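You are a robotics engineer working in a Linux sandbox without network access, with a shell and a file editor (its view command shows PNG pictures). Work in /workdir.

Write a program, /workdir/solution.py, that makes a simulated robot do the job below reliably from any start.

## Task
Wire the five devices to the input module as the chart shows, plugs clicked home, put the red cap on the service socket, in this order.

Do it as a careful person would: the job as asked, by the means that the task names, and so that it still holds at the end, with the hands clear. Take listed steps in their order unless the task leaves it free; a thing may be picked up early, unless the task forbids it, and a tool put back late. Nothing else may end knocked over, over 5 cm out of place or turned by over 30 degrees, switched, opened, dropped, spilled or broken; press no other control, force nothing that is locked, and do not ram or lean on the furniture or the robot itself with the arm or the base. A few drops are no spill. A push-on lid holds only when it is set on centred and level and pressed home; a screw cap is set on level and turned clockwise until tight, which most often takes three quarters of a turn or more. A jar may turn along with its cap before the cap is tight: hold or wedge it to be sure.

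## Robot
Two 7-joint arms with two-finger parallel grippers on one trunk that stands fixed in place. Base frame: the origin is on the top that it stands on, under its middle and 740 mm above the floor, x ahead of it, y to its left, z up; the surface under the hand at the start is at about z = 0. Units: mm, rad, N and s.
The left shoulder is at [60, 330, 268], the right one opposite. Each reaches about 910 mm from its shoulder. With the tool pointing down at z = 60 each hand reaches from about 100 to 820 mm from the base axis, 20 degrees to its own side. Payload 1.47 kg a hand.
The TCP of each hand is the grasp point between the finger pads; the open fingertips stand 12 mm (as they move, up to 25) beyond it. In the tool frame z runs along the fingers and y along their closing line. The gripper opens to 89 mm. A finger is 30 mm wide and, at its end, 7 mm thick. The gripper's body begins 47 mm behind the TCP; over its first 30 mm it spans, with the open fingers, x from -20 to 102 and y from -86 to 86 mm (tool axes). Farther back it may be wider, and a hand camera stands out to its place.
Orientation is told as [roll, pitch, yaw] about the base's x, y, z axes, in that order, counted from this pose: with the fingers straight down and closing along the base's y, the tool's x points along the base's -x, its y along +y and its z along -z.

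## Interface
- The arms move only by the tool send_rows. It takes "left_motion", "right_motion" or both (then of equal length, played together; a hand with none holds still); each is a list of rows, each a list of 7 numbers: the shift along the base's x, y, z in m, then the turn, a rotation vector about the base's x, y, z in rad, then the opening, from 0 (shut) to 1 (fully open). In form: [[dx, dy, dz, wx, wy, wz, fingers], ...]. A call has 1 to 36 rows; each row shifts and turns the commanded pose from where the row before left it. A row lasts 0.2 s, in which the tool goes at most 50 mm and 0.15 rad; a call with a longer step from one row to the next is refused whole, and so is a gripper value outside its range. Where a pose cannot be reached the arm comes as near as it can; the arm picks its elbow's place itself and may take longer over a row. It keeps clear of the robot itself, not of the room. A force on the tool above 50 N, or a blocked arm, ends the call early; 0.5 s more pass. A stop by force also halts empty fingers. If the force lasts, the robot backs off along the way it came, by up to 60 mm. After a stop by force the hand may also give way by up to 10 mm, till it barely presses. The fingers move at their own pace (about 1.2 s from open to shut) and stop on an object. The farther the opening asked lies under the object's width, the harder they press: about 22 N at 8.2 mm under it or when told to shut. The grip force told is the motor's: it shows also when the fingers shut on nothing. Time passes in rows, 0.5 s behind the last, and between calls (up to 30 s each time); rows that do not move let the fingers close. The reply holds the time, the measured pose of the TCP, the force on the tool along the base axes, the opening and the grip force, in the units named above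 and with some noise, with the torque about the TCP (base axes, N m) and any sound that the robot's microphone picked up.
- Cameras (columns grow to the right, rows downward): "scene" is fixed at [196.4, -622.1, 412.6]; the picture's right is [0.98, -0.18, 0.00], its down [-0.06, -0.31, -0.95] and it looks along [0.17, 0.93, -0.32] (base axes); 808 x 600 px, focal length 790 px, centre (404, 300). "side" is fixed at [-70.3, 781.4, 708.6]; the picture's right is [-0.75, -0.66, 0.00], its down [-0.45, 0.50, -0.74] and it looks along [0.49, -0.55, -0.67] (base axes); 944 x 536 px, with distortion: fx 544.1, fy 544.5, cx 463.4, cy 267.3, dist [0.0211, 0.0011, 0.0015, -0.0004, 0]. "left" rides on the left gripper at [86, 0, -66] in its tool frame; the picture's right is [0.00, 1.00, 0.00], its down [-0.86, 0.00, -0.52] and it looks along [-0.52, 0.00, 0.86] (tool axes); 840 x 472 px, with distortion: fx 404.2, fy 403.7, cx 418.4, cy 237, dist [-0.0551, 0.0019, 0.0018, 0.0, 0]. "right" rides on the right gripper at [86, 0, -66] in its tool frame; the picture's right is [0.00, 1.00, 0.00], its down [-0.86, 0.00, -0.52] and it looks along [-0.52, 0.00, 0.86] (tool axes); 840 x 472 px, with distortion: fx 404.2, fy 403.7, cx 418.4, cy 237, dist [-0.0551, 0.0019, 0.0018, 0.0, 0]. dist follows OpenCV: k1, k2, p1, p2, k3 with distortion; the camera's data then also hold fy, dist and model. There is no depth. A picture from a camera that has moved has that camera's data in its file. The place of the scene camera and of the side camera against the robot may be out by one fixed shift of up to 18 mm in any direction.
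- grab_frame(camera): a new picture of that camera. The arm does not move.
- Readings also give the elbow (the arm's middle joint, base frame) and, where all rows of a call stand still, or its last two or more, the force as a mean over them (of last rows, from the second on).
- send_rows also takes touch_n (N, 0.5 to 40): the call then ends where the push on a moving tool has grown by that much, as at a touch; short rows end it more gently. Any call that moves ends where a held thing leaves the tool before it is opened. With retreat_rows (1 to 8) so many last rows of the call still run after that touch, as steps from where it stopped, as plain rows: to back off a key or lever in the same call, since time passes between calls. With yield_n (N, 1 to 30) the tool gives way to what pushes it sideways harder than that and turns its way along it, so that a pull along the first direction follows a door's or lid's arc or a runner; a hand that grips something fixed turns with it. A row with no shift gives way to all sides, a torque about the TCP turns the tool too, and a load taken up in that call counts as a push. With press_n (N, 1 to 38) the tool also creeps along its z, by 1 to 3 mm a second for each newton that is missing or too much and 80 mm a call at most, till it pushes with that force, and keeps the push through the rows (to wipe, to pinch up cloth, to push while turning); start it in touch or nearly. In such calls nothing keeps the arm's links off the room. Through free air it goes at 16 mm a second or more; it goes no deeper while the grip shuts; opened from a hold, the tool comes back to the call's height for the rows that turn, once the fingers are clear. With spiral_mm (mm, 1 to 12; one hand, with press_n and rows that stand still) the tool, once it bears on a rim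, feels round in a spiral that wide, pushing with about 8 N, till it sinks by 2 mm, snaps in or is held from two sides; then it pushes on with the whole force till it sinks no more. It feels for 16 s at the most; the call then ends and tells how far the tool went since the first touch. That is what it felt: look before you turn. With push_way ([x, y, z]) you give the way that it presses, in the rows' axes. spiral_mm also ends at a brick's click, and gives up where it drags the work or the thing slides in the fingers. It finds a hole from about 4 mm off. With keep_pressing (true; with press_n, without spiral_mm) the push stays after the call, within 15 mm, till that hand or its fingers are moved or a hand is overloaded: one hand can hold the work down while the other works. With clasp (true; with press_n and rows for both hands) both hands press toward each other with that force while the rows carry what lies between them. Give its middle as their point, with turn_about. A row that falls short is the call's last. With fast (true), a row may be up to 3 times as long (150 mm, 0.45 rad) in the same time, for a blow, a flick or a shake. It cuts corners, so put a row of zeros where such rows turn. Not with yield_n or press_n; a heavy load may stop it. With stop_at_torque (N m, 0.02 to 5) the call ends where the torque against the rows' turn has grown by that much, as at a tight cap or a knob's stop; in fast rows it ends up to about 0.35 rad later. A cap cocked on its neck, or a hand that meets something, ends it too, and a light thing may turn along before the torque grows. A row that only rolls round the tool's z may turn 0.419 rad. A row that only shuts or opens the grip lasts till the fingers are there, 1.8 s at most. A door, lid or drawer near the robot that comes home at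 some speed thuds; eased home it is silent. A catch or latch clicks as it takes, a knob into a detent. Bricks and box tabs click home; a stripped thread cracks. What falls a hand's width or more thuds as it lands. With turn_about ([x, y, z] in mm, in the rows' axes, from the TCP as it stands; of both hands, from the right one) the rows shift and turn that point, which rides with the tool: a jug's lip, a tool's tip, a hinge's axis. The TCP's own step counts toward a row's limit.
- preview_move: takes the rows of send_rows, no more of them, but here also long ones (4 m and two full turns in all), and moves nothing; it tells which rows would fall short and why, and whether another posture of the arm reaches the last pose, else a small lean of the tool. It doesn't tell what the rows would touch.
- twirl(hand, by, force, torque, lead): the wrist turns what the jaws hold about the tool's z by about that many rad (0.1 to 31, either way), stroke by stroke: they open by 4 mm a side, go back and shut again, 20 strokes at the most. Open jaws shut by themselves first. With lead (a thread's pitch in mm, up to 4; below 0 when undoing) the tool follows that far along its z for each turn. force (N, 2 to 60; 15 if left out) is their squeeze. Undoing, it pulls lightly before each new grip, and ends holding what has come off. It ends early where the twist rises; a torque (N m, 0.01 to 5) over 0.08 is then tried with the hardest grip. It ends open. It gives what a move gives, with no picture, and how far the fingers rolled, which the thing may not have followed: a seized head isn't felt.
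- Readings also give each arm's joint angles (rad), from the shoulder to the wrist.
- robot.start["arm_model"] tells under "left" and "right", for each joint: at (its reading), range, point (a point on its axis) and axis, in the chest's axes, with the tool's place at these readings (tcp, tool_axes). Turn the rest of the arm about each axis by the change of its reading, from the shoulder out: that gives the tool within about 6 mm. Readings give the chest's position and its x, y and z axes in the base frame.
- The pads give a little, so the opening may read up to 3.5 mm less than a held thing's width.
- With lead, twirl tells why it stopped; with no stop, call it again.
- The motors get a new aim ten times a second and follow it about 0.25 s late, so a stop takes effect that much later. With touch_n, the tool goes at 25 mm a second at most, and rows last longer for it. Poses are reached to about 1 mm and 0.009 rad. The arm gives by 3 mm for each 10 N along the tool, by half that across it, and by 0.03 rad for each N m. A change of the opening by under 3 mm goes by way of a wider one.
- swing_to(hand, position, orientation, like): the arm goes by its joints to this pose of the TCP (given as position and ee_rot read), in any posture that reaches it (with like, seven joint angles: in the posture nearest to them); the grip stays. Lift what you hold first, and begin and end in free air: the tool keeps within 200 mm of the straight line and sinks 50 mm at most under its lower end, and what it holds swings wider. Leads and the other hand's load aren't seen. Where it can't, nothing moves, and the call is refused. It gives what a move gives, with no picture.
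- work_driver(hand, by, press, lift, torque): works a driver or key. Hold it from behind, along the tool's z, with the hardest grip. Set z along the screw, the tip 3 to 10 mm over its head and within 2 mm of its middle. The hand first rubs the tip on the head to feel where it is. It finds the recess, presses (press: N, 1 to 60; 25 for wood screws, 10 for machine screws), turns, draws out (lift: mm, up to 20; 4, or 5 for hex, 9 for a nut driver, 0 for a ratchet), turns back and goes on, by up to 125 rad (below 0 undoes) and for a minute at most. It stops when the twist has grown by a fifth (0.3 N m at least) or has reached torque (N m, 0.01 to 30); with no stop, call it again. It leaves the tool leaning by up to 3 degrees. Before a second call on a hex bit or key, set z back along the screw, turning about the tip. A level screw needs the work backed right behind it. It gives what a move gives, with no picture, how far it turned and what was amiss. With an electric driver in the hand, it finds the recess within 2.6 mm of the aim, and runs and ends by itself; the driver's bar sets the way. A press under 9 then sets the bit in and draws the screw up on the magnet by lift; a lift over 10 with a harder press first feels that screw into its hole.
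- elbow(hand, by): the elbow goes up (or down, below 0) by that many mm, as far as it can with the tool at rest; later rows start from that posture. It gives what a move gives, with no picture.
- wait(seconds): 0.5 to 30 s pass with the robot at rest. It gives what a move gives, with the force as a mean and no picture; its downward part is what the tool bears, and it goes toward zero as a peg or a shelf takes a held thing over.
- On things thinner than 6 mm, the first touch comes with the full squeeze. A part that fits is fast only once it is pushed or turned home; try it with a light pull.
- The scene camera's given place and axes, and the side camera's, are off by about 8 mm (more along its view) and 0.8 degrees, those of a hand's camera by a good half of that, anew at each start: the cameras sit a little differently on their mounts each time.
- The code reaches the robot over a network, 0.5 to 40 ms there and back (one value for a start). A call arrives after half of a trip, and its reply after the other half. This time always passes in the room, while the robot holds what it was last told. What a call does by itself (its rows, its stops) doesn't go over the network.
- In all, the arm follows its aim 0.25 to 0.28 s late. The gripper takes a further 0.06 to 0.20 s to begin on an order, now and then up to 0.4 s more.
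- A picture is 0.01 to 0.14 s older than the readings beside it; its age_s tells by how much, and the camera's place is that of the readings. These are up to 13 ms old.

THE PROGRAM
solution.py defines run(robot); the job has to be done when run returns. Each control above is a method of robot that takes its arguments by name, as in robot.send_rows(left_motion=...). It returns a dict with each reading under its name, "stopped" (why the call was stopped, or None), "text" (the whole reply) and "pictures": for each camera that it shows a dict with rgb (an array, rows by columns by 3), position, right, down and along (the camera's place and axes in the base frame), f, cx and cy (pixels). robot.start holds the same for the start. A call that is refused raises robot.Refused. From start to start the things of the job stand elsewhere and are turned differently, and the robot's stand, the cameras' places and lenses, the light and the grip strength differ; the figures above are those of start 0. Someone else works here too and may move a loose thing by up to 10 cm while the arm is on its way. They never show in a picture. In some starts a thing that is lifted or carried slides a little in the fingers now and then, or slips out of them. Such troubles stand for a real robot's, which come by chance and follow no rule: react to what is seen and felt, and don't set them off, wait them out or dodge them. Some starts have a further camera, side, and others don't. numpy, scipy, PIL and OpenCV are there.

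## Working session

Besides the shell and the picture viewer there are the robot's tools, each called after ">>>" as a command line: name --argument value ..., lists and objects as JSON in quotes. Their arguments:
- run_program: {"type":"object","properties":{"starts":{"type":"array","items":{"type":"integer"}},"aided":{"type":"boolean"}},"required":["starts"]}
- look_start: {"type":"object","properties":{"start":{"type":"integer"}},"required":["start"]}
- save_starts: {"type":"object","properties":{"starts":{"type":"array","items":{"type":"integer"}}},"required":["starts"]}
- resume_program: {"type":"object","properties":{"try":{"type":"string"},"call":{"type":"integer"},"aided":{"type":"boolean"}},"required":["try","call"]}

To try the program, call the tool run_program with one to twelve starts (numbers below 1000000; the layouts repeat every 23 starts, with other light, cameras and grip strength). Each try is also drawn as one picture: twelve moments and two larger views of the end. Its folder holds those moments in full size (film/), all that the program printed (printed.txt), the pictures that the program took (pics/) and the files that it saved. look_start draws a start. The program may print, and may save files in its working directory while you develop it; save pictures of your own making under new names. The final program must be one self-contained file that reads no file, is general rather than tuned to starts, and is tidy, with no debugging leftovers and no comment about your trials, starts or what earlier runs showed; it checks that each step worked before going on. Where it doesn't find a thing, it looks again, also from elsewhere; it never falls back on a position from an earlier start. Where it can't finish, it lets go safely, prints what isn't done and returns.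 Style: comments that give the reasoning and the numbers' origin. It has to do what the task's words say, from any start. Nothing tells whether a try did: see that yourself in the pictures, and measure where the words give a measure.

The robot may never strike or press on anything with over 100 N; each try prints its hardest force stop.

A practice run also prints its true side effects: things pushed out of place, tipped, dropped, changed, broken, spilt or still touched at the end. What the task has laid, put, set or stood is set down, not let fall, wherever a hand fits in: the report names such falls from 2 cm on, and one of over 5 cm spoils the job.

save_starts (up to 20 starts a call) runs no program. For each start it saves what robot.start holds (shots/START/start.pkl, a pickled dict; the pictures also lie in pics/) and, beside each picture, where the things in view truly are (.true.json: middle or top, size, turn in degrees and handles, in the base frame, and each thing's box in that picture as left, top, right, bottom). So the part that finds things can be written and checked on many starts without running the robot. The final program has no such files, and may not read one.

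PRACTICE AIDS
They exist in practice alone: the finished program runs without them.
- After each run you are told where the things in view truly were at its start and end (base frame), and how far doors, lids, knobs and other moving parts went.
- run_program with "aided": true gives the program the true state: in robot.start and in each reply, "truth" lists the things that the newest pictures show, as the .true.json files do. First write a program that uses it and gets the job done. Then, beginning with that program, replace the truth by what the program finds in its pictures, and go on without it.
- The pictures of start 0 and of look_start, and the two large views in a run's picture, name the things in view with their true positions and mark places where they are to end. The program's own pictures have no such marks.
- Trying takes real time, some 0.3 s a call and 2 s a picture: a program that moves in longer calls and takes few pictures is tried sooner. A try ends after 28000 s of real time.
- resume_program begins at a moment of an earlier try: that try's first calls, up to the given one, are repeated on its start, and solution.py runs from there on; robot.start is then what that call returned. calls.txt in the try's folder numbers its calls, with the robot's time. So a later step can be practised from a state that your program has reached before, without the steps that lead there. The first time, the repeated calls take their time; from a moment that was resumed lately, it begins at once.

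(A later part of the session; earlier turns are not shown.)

```bash
cd /workdir && cat src/70_job.py
```

```text
# ---------------------------------------------------------------- the job

PUSH_N = 20  # the latches take at 12 to 15 N


def backed_off(socket, gap):
    """The plug lined up with its socket, the nose this far before the face."""
    return Plug(seated(socket).at(-NOSE_LENGTH - gap), AHEAD)


def is_in_mouth(plug, socket):
    """Whether the plug's nose is in this socket, home or not."""
    return np.linalg.norm(plug.at(NOSE - NOSE_LENGTH / 2) - socket_point(socket)) < 12


class Job:
    def __init__(self, robot):
        self.hands = {name: Hand(robot, name) for name in ("left", "right")}
        self.hand = self.hands["left"]  # the one at work; the other is parked
        self.failures = (Trouble, robot.Refused)
        self.loose = {lead: [] for lead in CHART}  # plugs as last seen
        self.wired = set()
        self.setbacks = dict.fromkeys(SOCKET_Y, 0)
        self.stagings = dict.fromkeys(SOCKET_Y, 0)
        self.misses = []  # poses in which a grasp came to nothing
        self.pressings = dict.fromkeys(SOCKET_Y, 0)
        self.cap = None
        self.cap_spots = []  # where it has been set down
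        self.cap_offered = False  # whether it may have been left on the service socket
        self.cap_pressed = False
        self.capped = False

    # ------------------------------------------------------------ arms

    def engage(self, name, posture, ys=()):
        """Put one arm to work in this posture. If it is to reach far across, the other gives way."""
        hand, other = self.hands[name], self.hands["right" if name == "left" else "left"]
        other.park()
        if any(hand.own_side(y) < -170 for y in ys) and other.posture == "inward":
            hand.park()
            other.take_posture("outward")
        hand.take_posture(posture)
        self.hand = hand

    def arm_choices(self, ys):
        """The (arm, posture) that may serve all these places, the likeliest first."""
        strains = {}
        for (name, hand), posture in itertools.product(self.hands.items(), POSTURES):
            low, high = POSTURES[posture][2]
            own = hand.own_side(np.array(ys))
            beyond = max(low - own.min(), own.max() - high, 0)
            if beyond < 230:
                change = 10 * (hand is not self.hand) + 25 * (posture != hand.posture)
                strains[name, posture] = beyond + change + 0.05 * abs(own.mean() - (low + high) / 2)
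        return sorted(strains, key=strains.get)

    def engage_able(self, ys, ways, setbacks=0):
        """Engage an arm that reaches all poses of one of these ways, if any does. Setbacks give others a turn."""
        choices = self.arm_choices(ys)
        for name, posture in choices[setbacks // 2:] + choices[:setbacks // 2]:
            if any(self.hands[name].fold(*way) >= LEAST_FOLD for way in ways):
                self.engage(name, posture, ys)
                if any(self.hand.reaches(*way) for way in ways):
                    return True
        return False

    def look_over(self, x, y):
        """A stereo pair from above this place, seen between the open fingers; its base runs across the cables."""
        return self.hand.look_down(x, (y - 35, y + 35), tilt=np.interp(x, (-70, -30), (-18, -10)))

    # ------------------------------------------------------------ what lies where

    def get_bearings(self):
        """Calibrate both hands and take stock, each on its own half of the bench."""
        station = (430, 0, 0, 0)  # only where to start looking: about the middle of the arms' reach
        for hand in self.hands.values():
            hand.park()
        views = []
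        for name in self.hands:
            self.engage(name, "inward")
            self.hand.calibrate(station)
            station = self.hand.calibration[6:10]
            views += self.scan_half()
        self.take_stock(views)

    def scan_half(self, shift=0):
        ys = (10, 130, 250) if self.hand.side > 0 else (-110, -230, -350)
        low, high = POSTURES[self.hand.posture][2]
        own = np.clip(self.hand.own_side(np.array(ys) + shift), low, high + 40)
        return self.hand.look_down(-130, self.hand.side * own - self.hand.calibration[7], 235 + abs(shift), -28, gap=0)

    def survey(self, shift=0):
        """Look over the whole bench again."""
        views = []
        for name in sorted(self.hands, key=lambda name: name != self.hand.name):
            self.engage(name, "inward")
            views += self.scan_half(shift)
        self.take_stock(views)

    def take_stock(self, views):
        self.loose = {lead: [] for lead in CHART}
        self.update(views)
        self.cap = find_cap(views)

    def update(self, views, close=()):
        """Bring up to date what these pictures show: which plugs are home, and where the others are."""
        for socket in sorted(self.wired):
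            out = seating(views, LEAD_OF[socket], socket)
            # A tug at its cable can ease a plug out by 2.5 mm without a sound. That shows only if the
            # socket is among those seen from close by, to about 0.4 mm.
            allowed = 3 if socket not in close else 1.2 if self.pressings[socket] < 2 else 2
            if out is not None and out > allowed:
                print(f"The plug in {socket} is not quite home.")
                self.wired.remove(socket)
        for lead, sockets in CHART.items():
            homes = [seated(socket) for socket in sockets if socket in self.wired]
            if len(homes) == 2:
                self.loose[lead] = []
                continue
            seen = [plug for plug in find_plugs(views, lead) if plug.score > 0.45 and plug.centre[0] < -8
                    and all(np.linalg.norm(plug.centre - home.centre) > 20 for home in homes)]
            for plug in seen[:2 - len(homes)]:
                plug.cable = trace_cable(views, lead, plug)
                plug.covers = find_covers(views, lead, plug)
                plug.hooked = is_hooked(plug, lead, views)
            unseen = [plug for plug in self.loose[lead]
                      if sum(view.shows_well(plug.centre, 25) for view in views) < 2
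                      and all(np.linalg.norm(plug.centre - other.centre) > 40 for other in seen)]
            self.loose[lead] = (seen + unseen)[:2 - len(homes)]

    def assignment(self):
        """The plug for each socket, such that no lead crosses itself; None if a plug is missing."""
        plugs = {socket: seated(socket) for socket in self.wired}
        for lead, sockets in CHART.items():
            free = sorted(set(sockets) - self.wired, key=SOCKET_Y.get)
            if len(self.loose[lead]) < len(free):
                return None
            plugs.update(zip(free, sorted(self.loose[lead], key=lambda plug: plug.at(-50)[1])))
        return plugs

    def choose_move(self, favourite=None):
        """(socket, plug, STAGED or WIRED) of the best next move."""
        for shift in (0, 40, -40, None):
            plugs = self.assignment()
            if plugs:
                break
            if shift is None:
                raise Trouble("a plug is nowhere to be seen")
            self.survey(shift)
        costs = plan_moves(plugs, self.wired)
        for socket, goal in costs:
            costs[socket, goal] += (0.002 * abs(plugs[socket].centre[1] - self.hand.pose.tcp[1])
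                                    + 2.5 * self.setbacks[socket] - 1.5 * (socket == favourite)
                                    + 6 * self.stagings[socket] * (goal == STAGED))
        socket, goal = min(costs, key=costs.get)
        return socket, plugs[socket], goal

    def courses(self):
        plugs = self.assignment()
        return {lead: lead_course(*(plugs[socket] for socket in pair)) for lead, pair in CHART.items()}

    def loose_things(self, but):
        """All loose plugs but one, and the cap."""
        things = [plug for plugs in self.loose.values() for plug in plugs] + [self.cap]
        return [thing for thing in things if thing is not None and thing is not but]

    def check_wiring(self):
        """Look at every socket from close by; plugs that are not home count as loose again."""
        before = set(self.wired)
        for y in sorted((245, 0, -270), key=lambda y: abs(y - self.hand.pose.tcp[1])):
            close = [socket for socket in self.wired if abs(SOCKET_Y[socket] - y) <= 100]
            if close:
                self.engage(*self.arm_choices((y,))[0])
                self.update(self.hand.look_down(-75, (y - 45, y + 45), tilt=0), close)
        pops = [place for hand in self.hands.values() for place in hand.pops]
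        for hand in self.hands.values():
            hand.pops.clear()
        if len(pops) > len(before - self.wired):
            # A plug can lose its latch without coming out: those near the sound are pressed again.
            for socket in sorted(self.wired):
                if any(abs(SOCKET_Y[socket] - place[1]) < 110 for place in pops):
                    self.wired.remove(socket)
                    self.loose[LEAD_OF[socket]].append(seated(socket))

    # ------------------------------------------------------------ taking and leaving things

    def take(self, pose, width, what):
        """Come down from above on a thing of this width and shut the fingers on it, and on nothing else."""
        hand = self.hand
        self.misses.append(pose)
        # The first move ends with the fingertips just over the thing; the short second one is truer,
        # and slow, as the tips may meet the table.
        for height, step in ((17, 8), (0, 2)):
            goal = pose.moved(height * UP)
            hand.move(goal.at_height(hand.pose.tcp[2]), goal, step=step, settle=0, touch_n=4)
            if hand.pose.tcp[2] > goal.tcp[2] + 6:
                raise Trouble(f"something is in the fingers' way to {what}")
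        hand.move(gap=0, settle=1)
        if not hand.holds(width):
            raise Trouble(f"the fingers missed {what}")
        self.misses.pop()

    def put_down(self, pose):
        """Lower the held thing till it, or the fingertips, all but touch the table, and let go."""
        pose = pose.moved((1 + max(-tip_height(pose), 0)) * UP)
        self.hand.move(pose.moved(14 * UP), step=20, settle=0)
        self.hand.move(pose, step=2.5, settle=0, touch_n=4)
        self.let_go()

    def let_go(self):
        hand = self.hand
        hand.move(gap=float(hand.reading("opening")) + 10, settle=1)
        out = hand.pose.moved(-35 * hand.pose.axes[:, 2])
        hand.move(out, out.moved(30 * UP - 10 * AHEAD), step=25, settle=0)
        # A cable that runs aslant between half-open pads wedges there and would be taken along.
        gaps = [gap for gap in (FULL_GAP, 50.0) if housing_room(hand.pose, gap) > 8]
        if gaps:
            hand.move(gap=gaps[0], settle=1)

    def push_home(self, way, width):
        """Push along the way, feeling round in a spiral if stopped at the mouth. True if it clicks."""
        if not self.hand.holds(width):
            raise Trouble("what the fingers held has slipped")
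        try:
            self.hand.move(press_n=PUSH_N, spiral_mm=5, push_way=(self.hand.to_base @ way).tolist())
        except Trouble:
            # The jolt at the end of the way may trip the force stop although all is well.
            if not heard(self.hand.reply, "snap") and not self.hand.holds(width):
                raise
        return heard(self.hand.reply, "snap") > 0

    def recover(self):
        """After a setback: set down what is held, before the sockets, and get clear."""
        hand = self.hand
        here = hand.pose
        if hand.gap == 0 and hand.reading("opening") > 2:
            if here.tcp[2] > 45:
                back = here.moved(min(LANE_X - here.tcp[0], 0) * AHEAD)
                heading = np.degrees(np.arctan2(-here.axes[1, 0], -here.axes[0, 0]))
                level = aim(*back.tcp, 10 * (hand.reading("opening") < NUT_R + CAP_R), heading)
                hand.move(back, level, step=20, settle=0)
                self.put_down(level.at_height(0))
            else:
                self.let_go()
        elif here.tcp[2] < TRAVEL_Z - 10:
            hand.move(here.moved(-10 * here.axes[:, 2]), here.at_height(TRAVEL_Z), step=25, settle=0)

    # ------------------------------------------------------------ moving one plug

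    def free_place(self, socket, plug, y):
        """A spot near the lane, at about this y, where the plug can be laid down and taken up again."""
        others = [(course, [end in self.wired for end in CHART[lead]])
                  for lead, course in self.courses().items() if lead != LEAD_OF[socket]]
        things = beads(self.loose_things(plug))[0]

        def cost(place):
            # Let go, a plug swings round by up to 40 degrees and rolls, as its cable relaxes.
            swung = [Plug(place.centre, pointing(heading, 0)) for heading in (-35, 0, 35)]
            nearest = np.linalg.norm(place.at(ALONG_PLUG)[:, None] - things, axis=2).min(initial=100)
            return (sum(finger_cost(lying, *other) for lying in swung for other in others) / 3
                    + 8 * ramp(nearest, 45, 15) + 0.03 * np.linalg.norm(place.centre[:2] - (LANE_X, y)))

        return min((Plug(np.array([x, y + aside, NUT_R]), AHEAD) for x in (-80, -105, -130)
                    for aside in range(-60, 61, 15)), key=cost)

    def destinations(self, socket, plug, goal):
        """Where the plug might be taken, the wanted place first, then ever humbler ones."""
        if goal == WIRED:
            yield seated(socket)
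        for share in (1, 0.5, 0):
            place = self.free_place(socket, plug, plug.centre[1] + share * (SOCKET_Y[socket] - plug.centre[1]))
            yield place
        yield Plug(place.centre, pointing(plug.heading - np.clip(plug.heading, -70, 70), 0))

    def ranked(self, find_grasps, socket, plug, views):
        grasps = find_grasps(plug, LEAD_OF[socket], self.wired, self.loose_things(plug), views)
        for grasp in grasps:
            grasp.cost += 4 * sum(np.linalg.norm(grasp.pose.tcp - miss.tcp) < 10 for miss in self.misses)
        return sorted(grasps, key=lambda grasp: grasp.cost)

    def suitable(self, grasps, socket, place):
        """(grasp, poses to go through) of the best grasps that can serve this place, one for each tilt."""
        plugging, options = is_in_mouth(place, socket), []
        for grasp in grasps:
            # Laying the plug down first, with the best grasp, costs about 3.
            if grasp.cost > grasps[0].cost + (3 if plugging else 7):
                break
            if any(np.allclose(grasp.pose.axes, other.pose.axes) for other, _ in options):
                continue
            _, roll, room = plugging_pose(grasp.grip, socket, self.wired) if plugging else (None, 0, np.inf)
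            if room > 3 and (grasp.pluggable or not plugging):
                clear, end = grasp.pose.moved(grasp.pull), place if plugging else laid_at(grasp.grip, place)
                options.append((grasp, [grasp.pose.at_height(TRAVEL_Z), grasp.pose, clear,
< truncated lines 294-364 >
...           start = hand.pose
                with contextlib.suppress(OutOfReach):
                    hand.move(start.moved(grasp.pull / 5 + 10 * UP), start.moved(grasp.pull + 10 * UP),
                              step=8, settle=0, touch_n=5)
                plug.centre = plug.centre + (hand.pose.tcp - start.tcp) * (1, 1, 0)
                plug.cable, plug.covers, plug.hooked = None, {}, False
                self.put_down(hand.pose.at_height(start.tcp[2]))
                self.slip_free()
                return True
        return False

    def slip_free(self):
        """A cable that the fingers have pushed aside may cling to them: give way to it till it drops off."""
        hand = self.hand
        for _ in range(4):
            hand.move()
            pull = hand.force * (1, 1, 0)
            eased = hand.pose.moved(20 * unit(pull + 1e-6))
            if np.linalg.norm(pull) < 2 or housing_room(eased, hand.gap) < 10:
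                return
            hand.move(eased, step=10, settle=0)

    def carry_out(self, socket, plug, goal, views):
        hand, lead = self.hand, LEAD_OF[socket]
        grasps = self.ranked(plug_grasps, socket, plug, views)
        for place in self.destinations(socket, plug, goal):
            grasp = next((grasp for grasp, way in self.suitable(grasps, socket, place) if hand.reaches(*way)), None)
            if grasp:
                break
        path, courses = carry_path(plug, place), self.courses()
        # A lead over the plug's body would be taken along; one just behind it twists if the plug passes over it.
        tangles = any(run < 0 or run < NEAR_COVER and len(crossings(path, courses[other]))
                      for other, run in plug.covers.items())
        if self.draw_out(socket, plug, views, (grasp or grasps[0]).cost + 7 * tangles if grasps else 30):
            return
        if not grasp:
            raise Trouble(f"no way to take the plug for {socket}")
        refuge = self.free_place(socket, plug, SOCKET_Y[socket])
        grip = self.pick(lead, plug, grasp, views)
        self.loose[lead] = [other for other in self.loose[lead] if other is not plug]
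        try:
            if grasp.pull.any():
                hand.move(hand.pose.moved(grasp.pull), step=10, settle=0)
            if not is_in_mouth(place, socket):
                return self.lay_down(socket, grip, place)
            if self.plug_in(socket, grip):
                return self.leave_home(socket)
            self.lay_down(socket, grip, refuge)
        except self.failures:
            self.loose[lead].append(Plug(np.array([LANE_X, hand.pose.tcp[1], NUT_R]), AHEAD))
            raise
        raise Trouble(f"the plug does not go into {socket}")

    def leave_home(self, socket):
        self.let_go()
        self.wired.add(socket)

    def lay_down(self, socket, grip, place):
        *way, end = carrying_way(grip, self.hand.pose, laid_at(grip, place))
        self.hand.move(*way, step=25, settle=0)
        self.put_down(end)
        self.loose[LEAD_OF[socket]].append(place)
        self.stagings[socket] += 1

    def pick(self, lead, plug, grasp, views):
        """Take hold of the plug after a last look, as it may have been moved; return it in the tool's frame."""
        hand = self.hand
        hand.travel(grasp.pose.moved(HOVER * UP), gap=grasp.gap)
        view = hand.look()
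        now = fit_plug([view, *views], lead, plug, (1, 1, 1, 2, 2))
        if view.shows(now.centre) and edge_match(view, lead, now.centre[None], now.axis[None], 1.5)[0] < 0.3:
            raise Trouble(f"the {lead} plug is no longer where it was")
        self.take(grasp.pose.moved((now.centre - plug.centre) * (1, 1, 0)), 2 * NUT_R, f"the {lead} plug")
        return hand.between_pads(now)

    def plug_in(self, socket, grip):
        """Carry the held plug to its socket and push it home. True if it has clicked."""
        hand, lead = self.hand, LEAD_OF[socket]
        _, roll, _ = plugging_pose(grip, socket, self.wired)
        hand.move(*carrying_way(grip, hand.pose, backed_off(socket, 22), roll), step=25)
        for _ in range(2):
            # The plug may have slid or pitched between the pads, so it is measured before each push.
            held = fit_held_plug(hand.look(), lead, hand.pose.from_tool(grip))
            grip = hand.pose.to_tool(held)
            home, _, room = plugging_pose(grip, socket, self.wired)
            if held.score < 0.5 or room < 0 or abs(held.pitch) > 25:
                break
            # The mouth takes a nose that is a little high more readily than one that is low.
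            hand.move(*(home.moved(0.7 * UP - (NOSE_LENGTH + gap) * AHEAD) for gap in (14, 5)), step=8)
            if hand.force[0] < -3:  # held back before it is there: a cable is caught
                break
            if self.push_home(AHEAD, 2 * NUT_R):
                return True
            hand.move(hand.pose.moved(-12 * AHEAD), home.moved(-(NOSE_LENGTH + 22) * AHEAD), step=8)
        return False

    # ------------------------------------------------------------ the cap

    def cap_is_in_the_way(self):
        """Whether wired cables will come to hang over the cap."""
        return self.cap is not None and self.cap.centre[1] > SOCKET_Y["PORTE"] - 45

    def look_at_cap(self):
        """Find the cap anew from above where it was; return the pictures."""
        place = self.cap.centre
        views = self.look_over(*place[:2])
        self.cap = cap = find_cap(views)
        if cap is None or np.linalg.norm(cap.centre[:2] - place[:2]) > 60:
            raise Trouble("the cap is no longer where it was")
        if on_its_side(cap):  # its ends show only in a slant view
            views += self.hand.look_down(-130, [cap.centre[1] - 150 * cap.axis[1] * np.sign(cap.axis[0])], tilt=0)
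            self.cap = tell_ends(views, cap)
        return views

    def cap_cost(self, pose, views, between):
        """The risk to other things of open fingers in this pose; so much for a cable between them."""
        if housing_room(pose, CAP_GAP) < 4 or meets_sign(pose):
            return np.inf
        plugs = self.loose_things(self.cap) + [seated(socket) for socket in self.wired]
        points = pose.tcp + gripper_points(CAP_GAP) @ pose.axes.T
        low = points[(points[:, 2] < 50) & (np.linalg.norm(points[:, :2] - self.cap.centre[:2], axis=1) > 25)]
        in_tray = clutter(views, ["red"], low[None]).sum() if views and len(low) else 0
        repeats = sum(ramp(np.abs(pose.axes - miss.axes).max(), 0.7, 0) for miss in self.misses
                      if np.linalg.norm(pose.tcp - miss.tcp) < 15)
        awkward = 1 + pose.axes[0, 0] + np.linalg.norm(pose.axes[:2, 2])
        return (cable_cost(pose, CAP_GAP, views, None, self.wired, between) + min(3 * in_tray, 20)
                + 20 * ramp(plug_room(pose, CAP_GAP, plugs), 6, 0) + 4 * repeats + 2 * awkward)

    def cap_rests(self, views):
        """(cost, spot, tool axes) of the ways to set the cap down; near and untried spots cost least."""
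        rests = []
        for spot, tilt in itertools.product(CAP_SPOTS, CAP_TILTS):
            pose = cap_grasp(Plug(spot, UP), tilt)
            if self.hands["right"].fold(pose) > LEAST_FOLD + 5:
                tried = sum(np.array_equal(spot, other) for other in self.cap_spots)
                cost = self.cap_cost(pose, views, 15) + 0.04 * (CAP_SPOTS[0, 1] - spot[1]) + 3 * tried
                rests.append((cost, spot, pose.axes))
        return rests

    def cap_ways(self, views, rests=None):
        """Poses from above the cap to one of these rests, or else home: one way for each grasp, the best first."""
        options = []
        for pose in cap_grasps(self.cap):
            grip = pose.to_tool(self.cap)
            if rests:
                cost, spot, axes = best_rest(grip, rests)
                end = resting_cap(grip, spot, axes)
            elif grip.axis[2] < -0.99:  # only an upright hand puts an upright cap on
                cost, end = 0, holding_cap(grip, CAP_HOME)
            else:
                continue
            cost += self.cap_cost(pose, views, 1.5 if tip_height(pose) > 4 else 15)
            options.append((cost, [pose.at_height(TRAVEL_Z), pose, *cap_way(pose, end), end, end.at_height(TRAVEL_Z)]))
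        return [way for cost, way in sorted(options, key=lambda option: option[0]) if cost < np.inf]

    def move_cap(self, home=False):
        """Put the cap on if asked to and that can be done; else bring it, as upright as may be, to a better spot."""
        for shift in (0, 40, -40):
            if self.cap is None:
                self.survey(shift)
        if self.cap is None:
            raise Trouble("the cap is nowhere to be seen")
        y = self.cap.centre[1]
        if not (home and self.engage_able((y, CAP_HOME[1]), self.cap_ways([]))
                or self.engage_able((y, CAP_SPOTS[0, 1]), self.cap_ways([], self.cap_rests([])))):
            self.engage(*self.arm_choices((y,))[0], (y,))
        hand, views = self.hand, self.look_at_cap()
        rests = self.cap_rests(views)
        way_home = home and next((way for way in self.cap_ways(views) if hand.reaches(*way)), None)
        way = way_home or next((way for way in self.cap_ways(views, rests) if hand.reaches(*way)), None)
        if not way:
            raise Trouble("the cap is out of reach")
        grip = self.pick_cap(way[1], views)
        self.cap = None
        if way_home and self.put_cap_on(grip):
            return
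        self.cap_offered = False
        _, spot, axes = best_rest(grip, rests)
        pose = resting_cap(grip, spot, axes)
        hand.move(*cap_way(hand.pose, pose), step=25, settle=0)
        self.put_down(pose)
        left = pose.from_tool(grip)
        self.cap = Plug(spot, UP if left.pitch > 50 else pointing(left.heading, 0))
        self.cap_spots.append(spot)
        if way_home:
            raise Trouble("the cap does not go on")

    def pick_cap(self, pose, views):
        """Take hold of the cap after a last look, as it may have been moved; return it in the tool's frame."""
        hand = self.hand
        hand.travel(pose.moved(HOVER * UP), gap=CAP_GAP)
        view = hand.look()
        now = fit_cap([view, *views], self.cap)
        if cap_match(view, now.centre[None], now.axis[None], 1.5)[0] < 0.4:
            raise Trouble("the cap is no longer where it was")
        self.take(pose.moved((now.centre - self.cap.centre) * (1, 1, 0)), 2 * CAP_R, "the cap")
        return hand.between_pads(now)

    def put_cap_on(self, grip):
        """Carry the held cap to the service socket and push it home. False if it is still in the hand."""
        hand = self.hand
        hand.move(*cap_way(hand.pose, holding_cap(grip, CAP_HOME)), step=30)
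        for _ in range(3):
            # Between the pads a thing slides downward rather than sideways.
            held = fit_cap([hand.look()], hand.pose.from_tool(grip), (0.02, 0, 0.004))
            grip = hand.pose.to_tool(held)
            # If a plug has popped out on the way, the wiring comes first again.
            if held.score < 0.5 or hand.pops:
                break
            home = holding_cap(grip, CAP_HOME)
            hand.move(home.moved((SERVICE_LENGTH + 5) * UP), step=8)
            self.cap_offered = True
            self.cap_pressed = self.push_home(-UP, 2 * CAP_R)
            # The cap may also slide up between the pads before its latch takes.
            if self.cap_pressed or hand.pose.tcp[2] < home.tcp[2] + 2:
                self.let_go()
                return True
            hand.move(hand.pose.moved(12 * UP), home.moved(25 * UP), step=8)
        return False

    def check_cap(self):
        """See whether the cap is on. Unless it has clicked and sits low, press it with the shut fingertips."""
        looking = aim(-20, 0, 140, 20)
        touching = aim(*CAP_HOME).moved((CAP_HEIGHT / 2 + fingertip_reach(0)) * UP)
        above = [pose.at_height(TRAVEL_Z) for pose in (looking, touching)]
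        if not self.engage_able((CAP_HOME[1],), [[looking, *above, touching]]):
            raise Trouble("the service socket is out of reach")
        hand = self.hand
        hand.travel(looking, gap=60)
        cap = fit_cap([hand.look()], Plug(CAP_HOME + 2 * UP, UP), (0.1, 0, 0))
        *aside, high = cap.centre - CAP_HOME
        if cap.score < 0.5 or np.hypot(*aside) > 4:
            self.cap_offered = False
            raise Trouble("the cap is not on the service socket")
        self.capped = self.cap_pressed and high < 2
        if not self.capped:
            hand.move(*above, touching.moved((high + 8) * UP), gap=0, step=20)
            hand.move(press_n=PUSH_N, settle=12)
            hand.move(above[1], step=20)
            pressed_before, self.cap_pressed = self.cap_pressed, True
            if pressed_before:
                raise Trouble("the cap was not all the way on")

    # ------------------------------------------------------------ all of it

    def heard_pops(self):
        return any(hand.pops for hand in self.hands.values())

    def is_wired(self):
        return len(self.wired) == len(SOCKET_Y)

    def advance(self):
        """Take the next step of the job: all plugs first, then the cap."""
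        if self.heard_pops():
            self.check_wiring()
        elif not self.is_wired():
            self.move_a_plug()
            if self.is_wired():
                self.check_wiring()
        elif self.cap_offered:
            self.check_cap()
        else:
            self.move_cap(home=True)

    def persist(self, step, done, setbacks):
        """Repeat a step until it is done or has gone wrong so many times."""
        for _ in range(60):
            if done() or setbacks == 0:
                break
            try:
                step()
            except self.failures as trouble:
                print(f"Setback: {trouble}.")
                setbacks -= 1
                for _ in range(3):
                    with contextlib.suppress(*self.failures):
                        self.recover()
                        break
        return done()

    def do(self):
        if not self.persist(self.get_bearings, lambda: any(self.loose.values()), 3):
            return
        self.persist(self.move_cap, lambda: not self.cap_is_in_the_way(), 3)
        self.persist(self.advance, lambda: self.capped and self.is_wired() and not self.heard_pops(), 20)

    def finish(self):
        for hand in self.hands.values():
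            with contextlib.suppress(*self.failures):
                hand.park()
        undone = [f"the {LEAD_OF[socket]} plug in {socket}" for socket in SOCKET_Y if socket not in self.wired]
        undone += ["the cap on the service socket"] * (not self.capped)
        print("Not done: " + ", ".join(undone) + "." if undone else "All ten plugs are home and the cap is on.")


def run(robot):
    job = Job(robot)
    job.do()
    job.finish()
```

```bash
cd /workdir && sed -n 288,368p src/70_job.py
```

```text
            if any(np.allclose(grasp.pose.axes, other.pose.axes) for other, _ in options):
                continue
            _, roll, room = plugging_pose(grasp.grip, socket, self.wired) if plugging else (None, 0, np.inf)
            if room > 3 and (grasp.pluggable or not plugging):
                clear, end = grasp.pose.moved(grasp.pull), place if plugging else laid_at(grasp.grip, place)
                options.append((grasp, [grasp.pose.at_height(TRAVEL_Z), grasp.pose, clear,
                                        *carrying_way(grasp.grip, clear, end, roll)]))
        return options

    def bring_arm(self, socket, plug, goal):
        """Engage an arm that can make this move, or else one that can look at the plug."""
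        grasps, setbacks = self.ranked(plug_grasps, socket, plug, []), self.setbacks[socket]
        if self.needs_only_a_press(socket, plug):
            ways = [[grasp.pose.at_height(TRAVEL_Z), grasp.pose] for grasp in grasps if grasp.pluggable]
            if self.engage_able((plug.centre[1],), ways[:8], setbacks):
                return
        for place in self.destinations(socket, plug, goal):
            ways = [way for _, way in self.suitable(grasps, socket, place)]
            if self.engage_able((plug.centre[1], place.centre[1]), ways, setbacks):
                return
        choices = self.arm_choices((plug.centre[1],))
        self.engage(*choices[setbacks % len(choices)], (plug.centre[1],))

    def move_a_plug(self):
        socket, plug, goal = self.choose_move()
        try:
            # What the look from above shows may change the plan.
            for _ in range(4):
                self.bring_arm(socket, plug, goal)
                views, looked_at = self.look_over(*plug.centre[:2]), (self.hand, plug)
                self.update(views)
                socket, plug, goal = self.choose_move(socket)
                if self.hand is looked_at[0] and np.linalg.norm(plug.centre - looked_at[1].centre) < 45:
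                    break
            else:
                raise Trouble("the plugs keep changing their places")
            if self.needs_only_a_press(socket, plug):
                self.press_again(socket, plug, views)
            else:
                self.carry_out(socket, plug, goal, views)
        except self.failures:
            self.setbacks[socket] += 1
            raise

    def needs_only_a_press(self, socket, plug):
        """Whether the plug is all but home. One that is farther out, or stays out, is plugged in anew."""
        return is_in_mouth(plug, socket) and plug.at(NUT_FRONT)[0] > -3.5 and self.pressings[socket] < 2

    def press_again(self, socket, plug, views):
        """Push on such a plug. If it was latched all along it does not click, so the next look decides."""
        hand, lead = self.hand, LEAD_OF[socket]
        self.pressings[socket] += 1
        grasp = next((grasp for grasp in self.ranked(plug_grasps, socket, plug, views)
                      if grasp.pluggable and hand.reaches(grasp.pose.at_height(TRAVEL_Z), grasp.pose)), None)
        if not grasp:
            raise Trouble(f"no way to press on the plug in {socket}")
        self.pick(lead, plug, grasp, views)
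        self.loose[lead] = [other for other in self.loose[lead] if other is not plug]
        # A latched plug is as stiff as a wall, so the push builds up slowly; the arm gives by some 12 mm.
        hand.move(hand.pose.moved((NOSE_LENGTH + 14) * AHEAD), step=0.8, settle=0, touch_n=PUSH_N)
        self.leave_home(socket)

    def draw_out(self, socket, plug, views, worth):
        """Draw the plug out backward by its cable, if that costs less than it is worth. True if done."""
        hand, lead = self.hand, LEAD_OF[socket]
        worth += 3 * (self.setbacks[socket] // 2) - 2.5 - 2 * self.stagings[socket]
        if worth < 0 or plug.cable is None or is_in_mouth(plug, socket):
            return False
        for grasp in self.ranked(cable_grasps, socket, plug, views):
            if grasp.cost > worth:
                break
            if hand.reaches(grasp.pose.at_height(TRAVEL_Z), grasp.pose, grasp.pose.moved(grasp.pull)):
                hand.travel(grasp.pose.moved(HOVER * UP), gap=grasp.gap)
                self.take(grasp.pose, 2 * CABLE_R, f"the {lead} cable")
                self.stagings[socket] += 1
                # A pull of 5 N means that the plug is caught or the cable taut, and pops nothing yet.
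                start = hand.pose
                with contextlib.suppress(OutOfReach):
                    hand.move(start.moved(grasp.pull / 5 + 10 * UP), start.moved(grasp.pull + 10 * UP),
                              step=8, settle=0, touch_n=5)
                plug.centre = plug.centre + (hand.pose.tcp - start.tcp) * (1, 1, 0)
```

```bash
cd /workdir && cat src/60_grasp.py
```

```text
# ---------------------------------------------------------------- grasps and the room they need

OPEN_GAP = 25.0  # 5 mm of play on either side of a plug
HOVER = 52.0  # lifted by this, the fingertips are above all cables
NEAR_COVER = 70.0  # a lead that crosses farther behind a plug leaves it slack enough to pass over

# Boxes are pairs of their lowest and highest corner. These are the housings and their feet.
HOUSING_BOXES = np.array([((-ahead, y - half - aside, -50), (HOUSING_DEPTH, y + half + aside, height))
                          for y, half, top in HOUSINGS for ahead, aside, height in ((0, 0, top), FOOT_MARGIN)], float)
# In the tool's frame, as the side camera shows them: the gripper's body, its motor and its camera.
BODY_BOXES = np.array([((-25, -50, -130), (25, 50, -47)), ((-56, -25, -130), (-25, 25, -78)),
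                       ((25, -35, -105), (102, 35, -64))], float)


def finger_boxes(gap):
    """The tips, the pads and two pairs of links in the tool's frame, each pair with what lies between."""
    tip = fingertip_reach(gap)
    return np.array([((-15, -gap / 2 - thick, tip - far), (15, gap / 2 + thick, tip - near))
                     for thick, near, far in ((7, 0, 12), (11, 12, 33), (24, 36, 55), (41, 60, 80))])


def box_points(xs, ys, zs, spacing):
    """Points that fill a box, its corners among them."""
    return box_corners(*(np.linspace(a, b, int(abs(b - a) / spacing) + 2) for a, b in (xs, ys, zs)))


@functools.cache
def gripper_points(gap):
    return np.concatenate([box_points(*box.T, 9) for box in finger_boxes(gap)]
                          + [box_points(*box.T, 20) for box in BODY_BOXES])


def distances(points, boxes):
    """From each point to the nearest box; below zero inside one."""
    beyond = np.maximum(boxes[:, 0] - points[:, None], points[:, None] - boxes[:, 1])
    return (np.linalg.norm(np.maximum(beyond, 0), axis=2) + np.minimum(beyond.max(2), 0)).min(1)


def housing_room(pose, gap, lifts=(0, 25, HOVER)):
    """The least distance from the gripper, also when lifted by so much, to the housings."""
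    points = np.concatenate([pose.tcp + lift * UP + gripper_points(gap) @ pose.axes.T for lift in lifts])
    return distances(points[points[:, 0] > -25], HOUSING_BOXES).min(initial=20)


def beads(plugs):
    """Middles and radii of balls that together fill these plugs."""
    places = np.arange(TAIL - 4, NOSE, 4)
    radii = np.interp(places, (TAIL - 4, TAIL, NECK, SHOULDER + 2, NUT_FRONT - 4, NUT_FRONT + 2),
                      (CABLE_R, TAIL_R, NECK_R, BODY_R, NUT_R, NOSE_R))
    return np.reshape([plug.at(places[:, None]) for plug in plugs], (-1, 3)), np.tile(radii, len(plugs))


def plug_room(pose, gap, plugs, lifts=(0, 10, 20, 30, 40)):
    """The least distance from the gripper, also when lifted by so much, to these plugs."""
    middles, radii = beads(plugs)
    boxes = np.concatenate([finger_boxes(gap), BODY_BOXES])
    return min((distances((middles - pose.tcp - lift * UP) @ pose.axes, boxes) - radii).min(initial=20)
               for lift in lifts)


def tip_height(pose):
    return (pose.tcp + box_corners(*finger_boxes(2 * NUT_R)[0].T) @ pose.axes.T)[:, 2].min()


def holding(grip, place, roll=0):
    """The pose that brings a plug, held at grip in the tool's frame, to this place."""
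    across = unit(np.cross(grip.axis, UP))
    in_tool = np.array([grip.axis, across, np.cross(grip.axis, across)])
    axes = turn(UP, place.heading) @ turn(LEFT, -place.pitch) @ turn(AHEAD, roll) @ in_tool
    return Pose(place.centre - axes @ grip.centre, axes)


def plugging_pose(grip, socket, wired):
    """(pose, roll, room) with the plug home. The hand rolls round the plug to pass a tall device."""
    others = [seated(other) for other in wired - {socket}]
    options = []
    for roll in (0, -15, -30, -38, 15, 30):
        pose = holding(grip, seated(socket), roll)
        options.append((pose, roll, min(housing_room(pose, OPEN_GAP, (0, 25)), plug_room(pose, OPEN_GAP, others))))
        if options[-1][2] > 4:
            break
    return max(options, key=lambda option: option[2] - 0.02 * abs(option[1]))


@dataclass
class Grasp:
    pose: Pose
    gap: float
    cost: float
    grip: Plug = None  # the plug in the tool's frame
    pluggable: bool = False  # else the plug can only be laid down better
    pull: np.ndarray = None  # the shift that draws the plug clear


# Where along a plug the pads may take it, and the cost. The best is the front of the body, with
# the pads 8 mm short of the nut's front, so that they do not meet the housing.
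GRASP_PLACES = {-6: 0, -10: 0.4, -3: 0.4, -14: 1.2, 8: 0.5, 18: 2}


def over_thing(point, tilt, heading, depth, floor=0):
    """The pose with the fingertips so far beyond this point, or as near to that as they stay above the floor."""
    pose = aim(*point, tilt, heading)
    pose = pose.moved((depth - fingertip_reach(2 * NUT_R)) * pose.axes[:, 2])
    return pose.moved(min(tip_height(pose) - floor, 0) / -pose.axes[2, 2] * pose.axes[:, 2])


def shoulder_tilts(point):
    """Tilted with its wrist ahead, the hand reaches what lies too near its own shoulder."""
    return [-12, -25] if point[0] < -130 else []


def crowding(pose, gap, wired, loose):
    """The cost of fingers that meet a wired plug or a loose one."""
    return (14 * ramp(plug_room(pose, gap, [seated(socket) for socket in wired]), 4, -3)
            + 10 * ramp(plug_room(pose, gap, loose), 3, -3))


def plug_grasps(plug, lead, wired, loose, views):
    """Ways to take this plug from among the other things. The views, if any, show the cables."""
    # A plug is drawn back before it is lifted if its nose is in a socket or under something.
    caught = plug.centre[2] > 25 or plug.at(NOSE)[0] > -8 or plug.hooked
    grasps, pull = [], caught * (2 * UP - 28 * plug.axis * (1, 1, 0))
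    for flip, s, gap in itertools.product((0, 180), GRASP_PLACES, (OPEN_GAP, 20.0)):
        heading, pitch = (plug.heading + flip + 180) % 360 - 180, plug.pitch * (-1 if flip else 1)
        if abs(heading) > 115:
            continue
        # A tilt of 10 degrees to the plug keeps the gripper's back off the devices when plugging.
        for tilt in [pitch + 10, pitch + 3, pitch + 17, 24] + [10] * int(abs(pitch) > 10) + shoulder_tilts(plug.centre):
            pose = over_thing(plug.at(s), tilt, heading, 7.5)
            if not -26 < tilt < 33 or housing_room(pose, gap) < 1.5:
                continue
            cost = (GRASP_PLACES[s] + 0.1 * abs(tilt - pitch - 10) + 0.7 * (gap < OPEN_GAP) + 2 * bool(flip)
                    + crowding(pose, gap, wired, loose) + cable_cost(pose, gap, views, lead, wired))
            grasps.append(Grasp(pose, gap, cost, pose.to_tool(plug), s < 0 < tilt - pitch < 25 and not flip, pull))
    return grasps


def cable_grasps(plug, lead, wired, loose, views):
    """Ways to draw a plug out backward, by its cable, from under or among other leads."""
    gap, others, grasps = 16.0, set(CHART) - {lead}, []
    cover = max((run for run in plug.covers.values() if run < NEAR_COVER), default=TAIL)
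    length = max(cover + NOSE - TAIL + 8, 55)
    anchors = [seated(socket).at(TAIL - 25) for socket in CHART[lead] if socket in wired]
    for k in range(3, 22, 2):
        point, way = plug.cable[k], plug.cable[k + 2] - plug.cable[k - 2]
        heading = np.degrees(np.arctan2(way[1], way[0]))
        if point[2] > 24 or showing(views, lead, plug.cable[None, k - 2:k + 3]).mean() < 0.6:
            continue
        for tilt in [0, 12] + shoulder_tilts(point - length * AHEAD):
            pose = over_thing(point, tilt, (heading + 90) % 180 - 90, 40)
            if housing_room(pose, gap) < 3 or (tilt < 0 and point[0] > -110):
                continue
            # The pads close on all that is between them, and they have to be behind the cover.
            cost = (0.1 * k + 0.06 * abs(tilt) + 6 * (k * TRACE_STEP < cover + 22) + crowding(pose, gap, wired, loose)
                    + cable_cost(pose, gap, views, lead, wired, between=25))
            for veer in (0, -30, 30, -60, 60):
                pull = length * pointing(heading + veer, 0)
                swept = point + np.linspace(0.3, 1, 12)[:, None, None] * pull + np.arange(6.0, 42, 3)[:, None] * UP
                ploughing = clutter(views, others, swept).max() + crowding(pose.moved(pull), gap, wired, loose) / 4
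                slack = [CABLE_LENGTH - k * TRACE_STEP - np.linalg.norm(point + pull - anchor) for anchor in anchors]
                if pull[0] < 0 and min(slack, default=np.inf) > 60:
                    grasps.append(Grasp(pose, gap, cost + abs(veer) / 40 + 2 * ploughing, pull=pull))
    return grasps


def cable_cost(pose, gap, views, lead, wired, between=1.5):
    """About 3 for each other lead that the fingers would come down on, and so much for one between them."""
    if not views:
        return 0
    others = set(CHART) - {lead}
    # A cable that is bent down near its socket pries the plug loose, so it counts over again.
    tender = others & {LEAD_OF[socket] for socket in wired if np.linalg.norm(seated(socket).at(TAIL) - pose.tcp) < 110}
    tip, half, cost = fingertip_reach(gap), gap / 2, 0
    for weight, across in ((3, (half, half + 10)), (3, (-half - 10, -half)), (between, (-half, half))):
        sole = pose.tcp + box_points((-16, 16), across, (tip, tip), 2)[::2] @ pose.axes.T
        columns = sole[:, None] + np.arange(1.0, 48, 3)[:, None] * UP
        for leads in filter(None, (others, tender)):
            # A cable along the whole finger covers 32 x 4.4 mm, which is 35 of these columns.
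            cost += weight * min(clutter(views, leads, columns).max(1).sum() / 35, 1.5)
    return cost


def is_hooked(plug, lead, views):
    """Whether another cable passes over the plug's front, so that lifting it would hook that cable."""
    front = plug.at(np.arange(2.0, NOSE + 16, 2)[:, None])
    columns = front[:, None] + np.arange(3.0, 42, 3)[:, None] * UP
    aside = 11 * unit(np.cross(plug.axis, UP))  # clear of the plug's own nose, which is black
    return all(clutter(views, set(CHART) - {lead}, columns + side * aside).max() > 0.6 for side in (-1, 1))


def laid_at(grip, place):
    """The place, with the plug's nose raised if else the hand would lean toward the devices."""
    pitch = max(np.degrees(np.arcsin(-grip.axis[2])), 0)
    return Plug(place.centre - SHOULDER * np.sin(np.radians(pitch)) * UP, pointing(place.heading, pitch))


def carrying_way(grip, start, place, roll=0):
    """Poses that take a held plug over the wired cables, which are up to 48 mm high, to a place."""
    lane = lambda x, y, heading: Plug(np.array([min(x, LANE_X), y, 57.0]), pointing(heading, place.pitch))
    here = start.from_tool(grip)
    way = [start.moved((57 - here.centre[2]) * UP)]
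    if here.centre[0] > LANE_X - 20:
        way.append(holding(grip, lane(LANE_X, here.centre[1], (here.heading + place.heading) / 2)))
    return way + [holding(grip, lane(*place.centre[:2], place.heading), roll), holding(grip, place, roll)]


# ---------------------------------------------------------------- ways to move the cap

CAP_GAP = 2 * CAP_R + 12
# A tilted hand reaches past a housing or near its own shoulder, and turns a fallen cap. Beyond
# 32 degrees its camera would come down on the table.
CAP_TILTS = (0, 12, -12, 25, -25, 32, -35, -45)
# Where the cap can wait: beyond the last device, so that no wired cable hangs over it.
CAP_SPOTS = box_corners((-20, -50, -80, -110), SOCKET_Y["PORTE"] - np.array([75, 90, 110]), (CAP_HEIGHT / 2,))


def meets_sign(pose):
    """Whether the wrist, which is about 90 mm thick, would touch the sign."""
    x, y, z = pose.tcp - WRIST_BEHIND * pose.axes[:, 2]
    return y < SIGN_FOOT[1] + 45 and x - SIGN_SLOPE * z > SIGN_FOOT[0] - 55


def cap_grasp(cap, tilt, heading=0):
    """The pads across the cap. Their tips stay 5 mm high: above cables here, above the module in the end.

    A tilted pad comes low at one corner only, so that side takes the cap; for one on its side, lower still.
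    """
    low_side = np.sign(tilt) * aim(0, 0, 0, tilt, heading).axes[:, 0]
    return over_thing(cap.centre - 5 * low_side, tilt, heading, 20, 1.5 if tilt and on_its_side(cap) else 5)


def cap_grasps(cap):
    if on_its_side(cap):
        options = [(tilt, cap.heading + flip) for tilt in CAP_TILTS for flip in (-180, 0, 180)]
    else:
        options = [(tilt, heading) for tilt in CAP_TILTS if abs(tilt) < 30 for heading in range(-90, 91, 15)]
    return [cap_grasp(cap, tilt, heading) for tilt, heading in options if abs(heading) < 115]


def holding_cap(grip, centre):
    """The pose that brings the cap, held at grip in the tool's frame, upright to this place."""
    axes = Rotation.align_vectors([UP], [TOOL_DOWN @ grip.axis])[0].as_matrix() @ TOOL_DOWN
    return Pose(centre - axes @ grip.centre, axes)


def resting_cap(grip, spot, axes):
    """The pose with these axes in which the held cap just touches the table at this spot."""
    rise = np.clip((axes @ grip.axis)[2], -1, 1)
    height = CAP_R * np.sqrt(1 - rise ** 2) + CAP_HEIGHT / 2 * abs(rise)
    return Pose(np.array([*spot[:2], height]) - axes @ grip.centre, axes)


def best_rest(grip, rests):
    """The best of these (cost, spot, tool axes) for the held cap. Leaning by up to 35 degrees, it comes to stand."""
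    options = []
    for cost, spot, axes in rests:
        axis = axes @ grip.axis
        lean = np.degrees(np.arccos(np.clip(axis[2], -1, 1)))
        cost += np.interp(lean, (0, 20, 35, 45, 90, 125, 140), (0, 1, 4, 16, 13, 16, 40))
        # A cap on its side is best left where the hand has room to lean over its closed end.
        options.append((cost + 0.03 * (lean > 40) * (spot[0] - CAP_SPOTS[:, 0].mean()) * axis[0], spot, axes))
    return min(options, key=lambda option: option[0])


def cap_way(start, end):
    """Poses that take the cap along the lane, just above the cables, to 25 mm over its place."""
    low = 85.0
    first, last = (max(low, pose.tcp[2] + 25) for pose in (start, end))
    lane = lambda pose, z: aim(LANE_X, pose.tcp[1], z)
    return [start.at_height(first), lane(start, first), lane(start, low), lane(end, low), lane(end, last),
            end.at_height(last), end.moved(25 * UP)]
```

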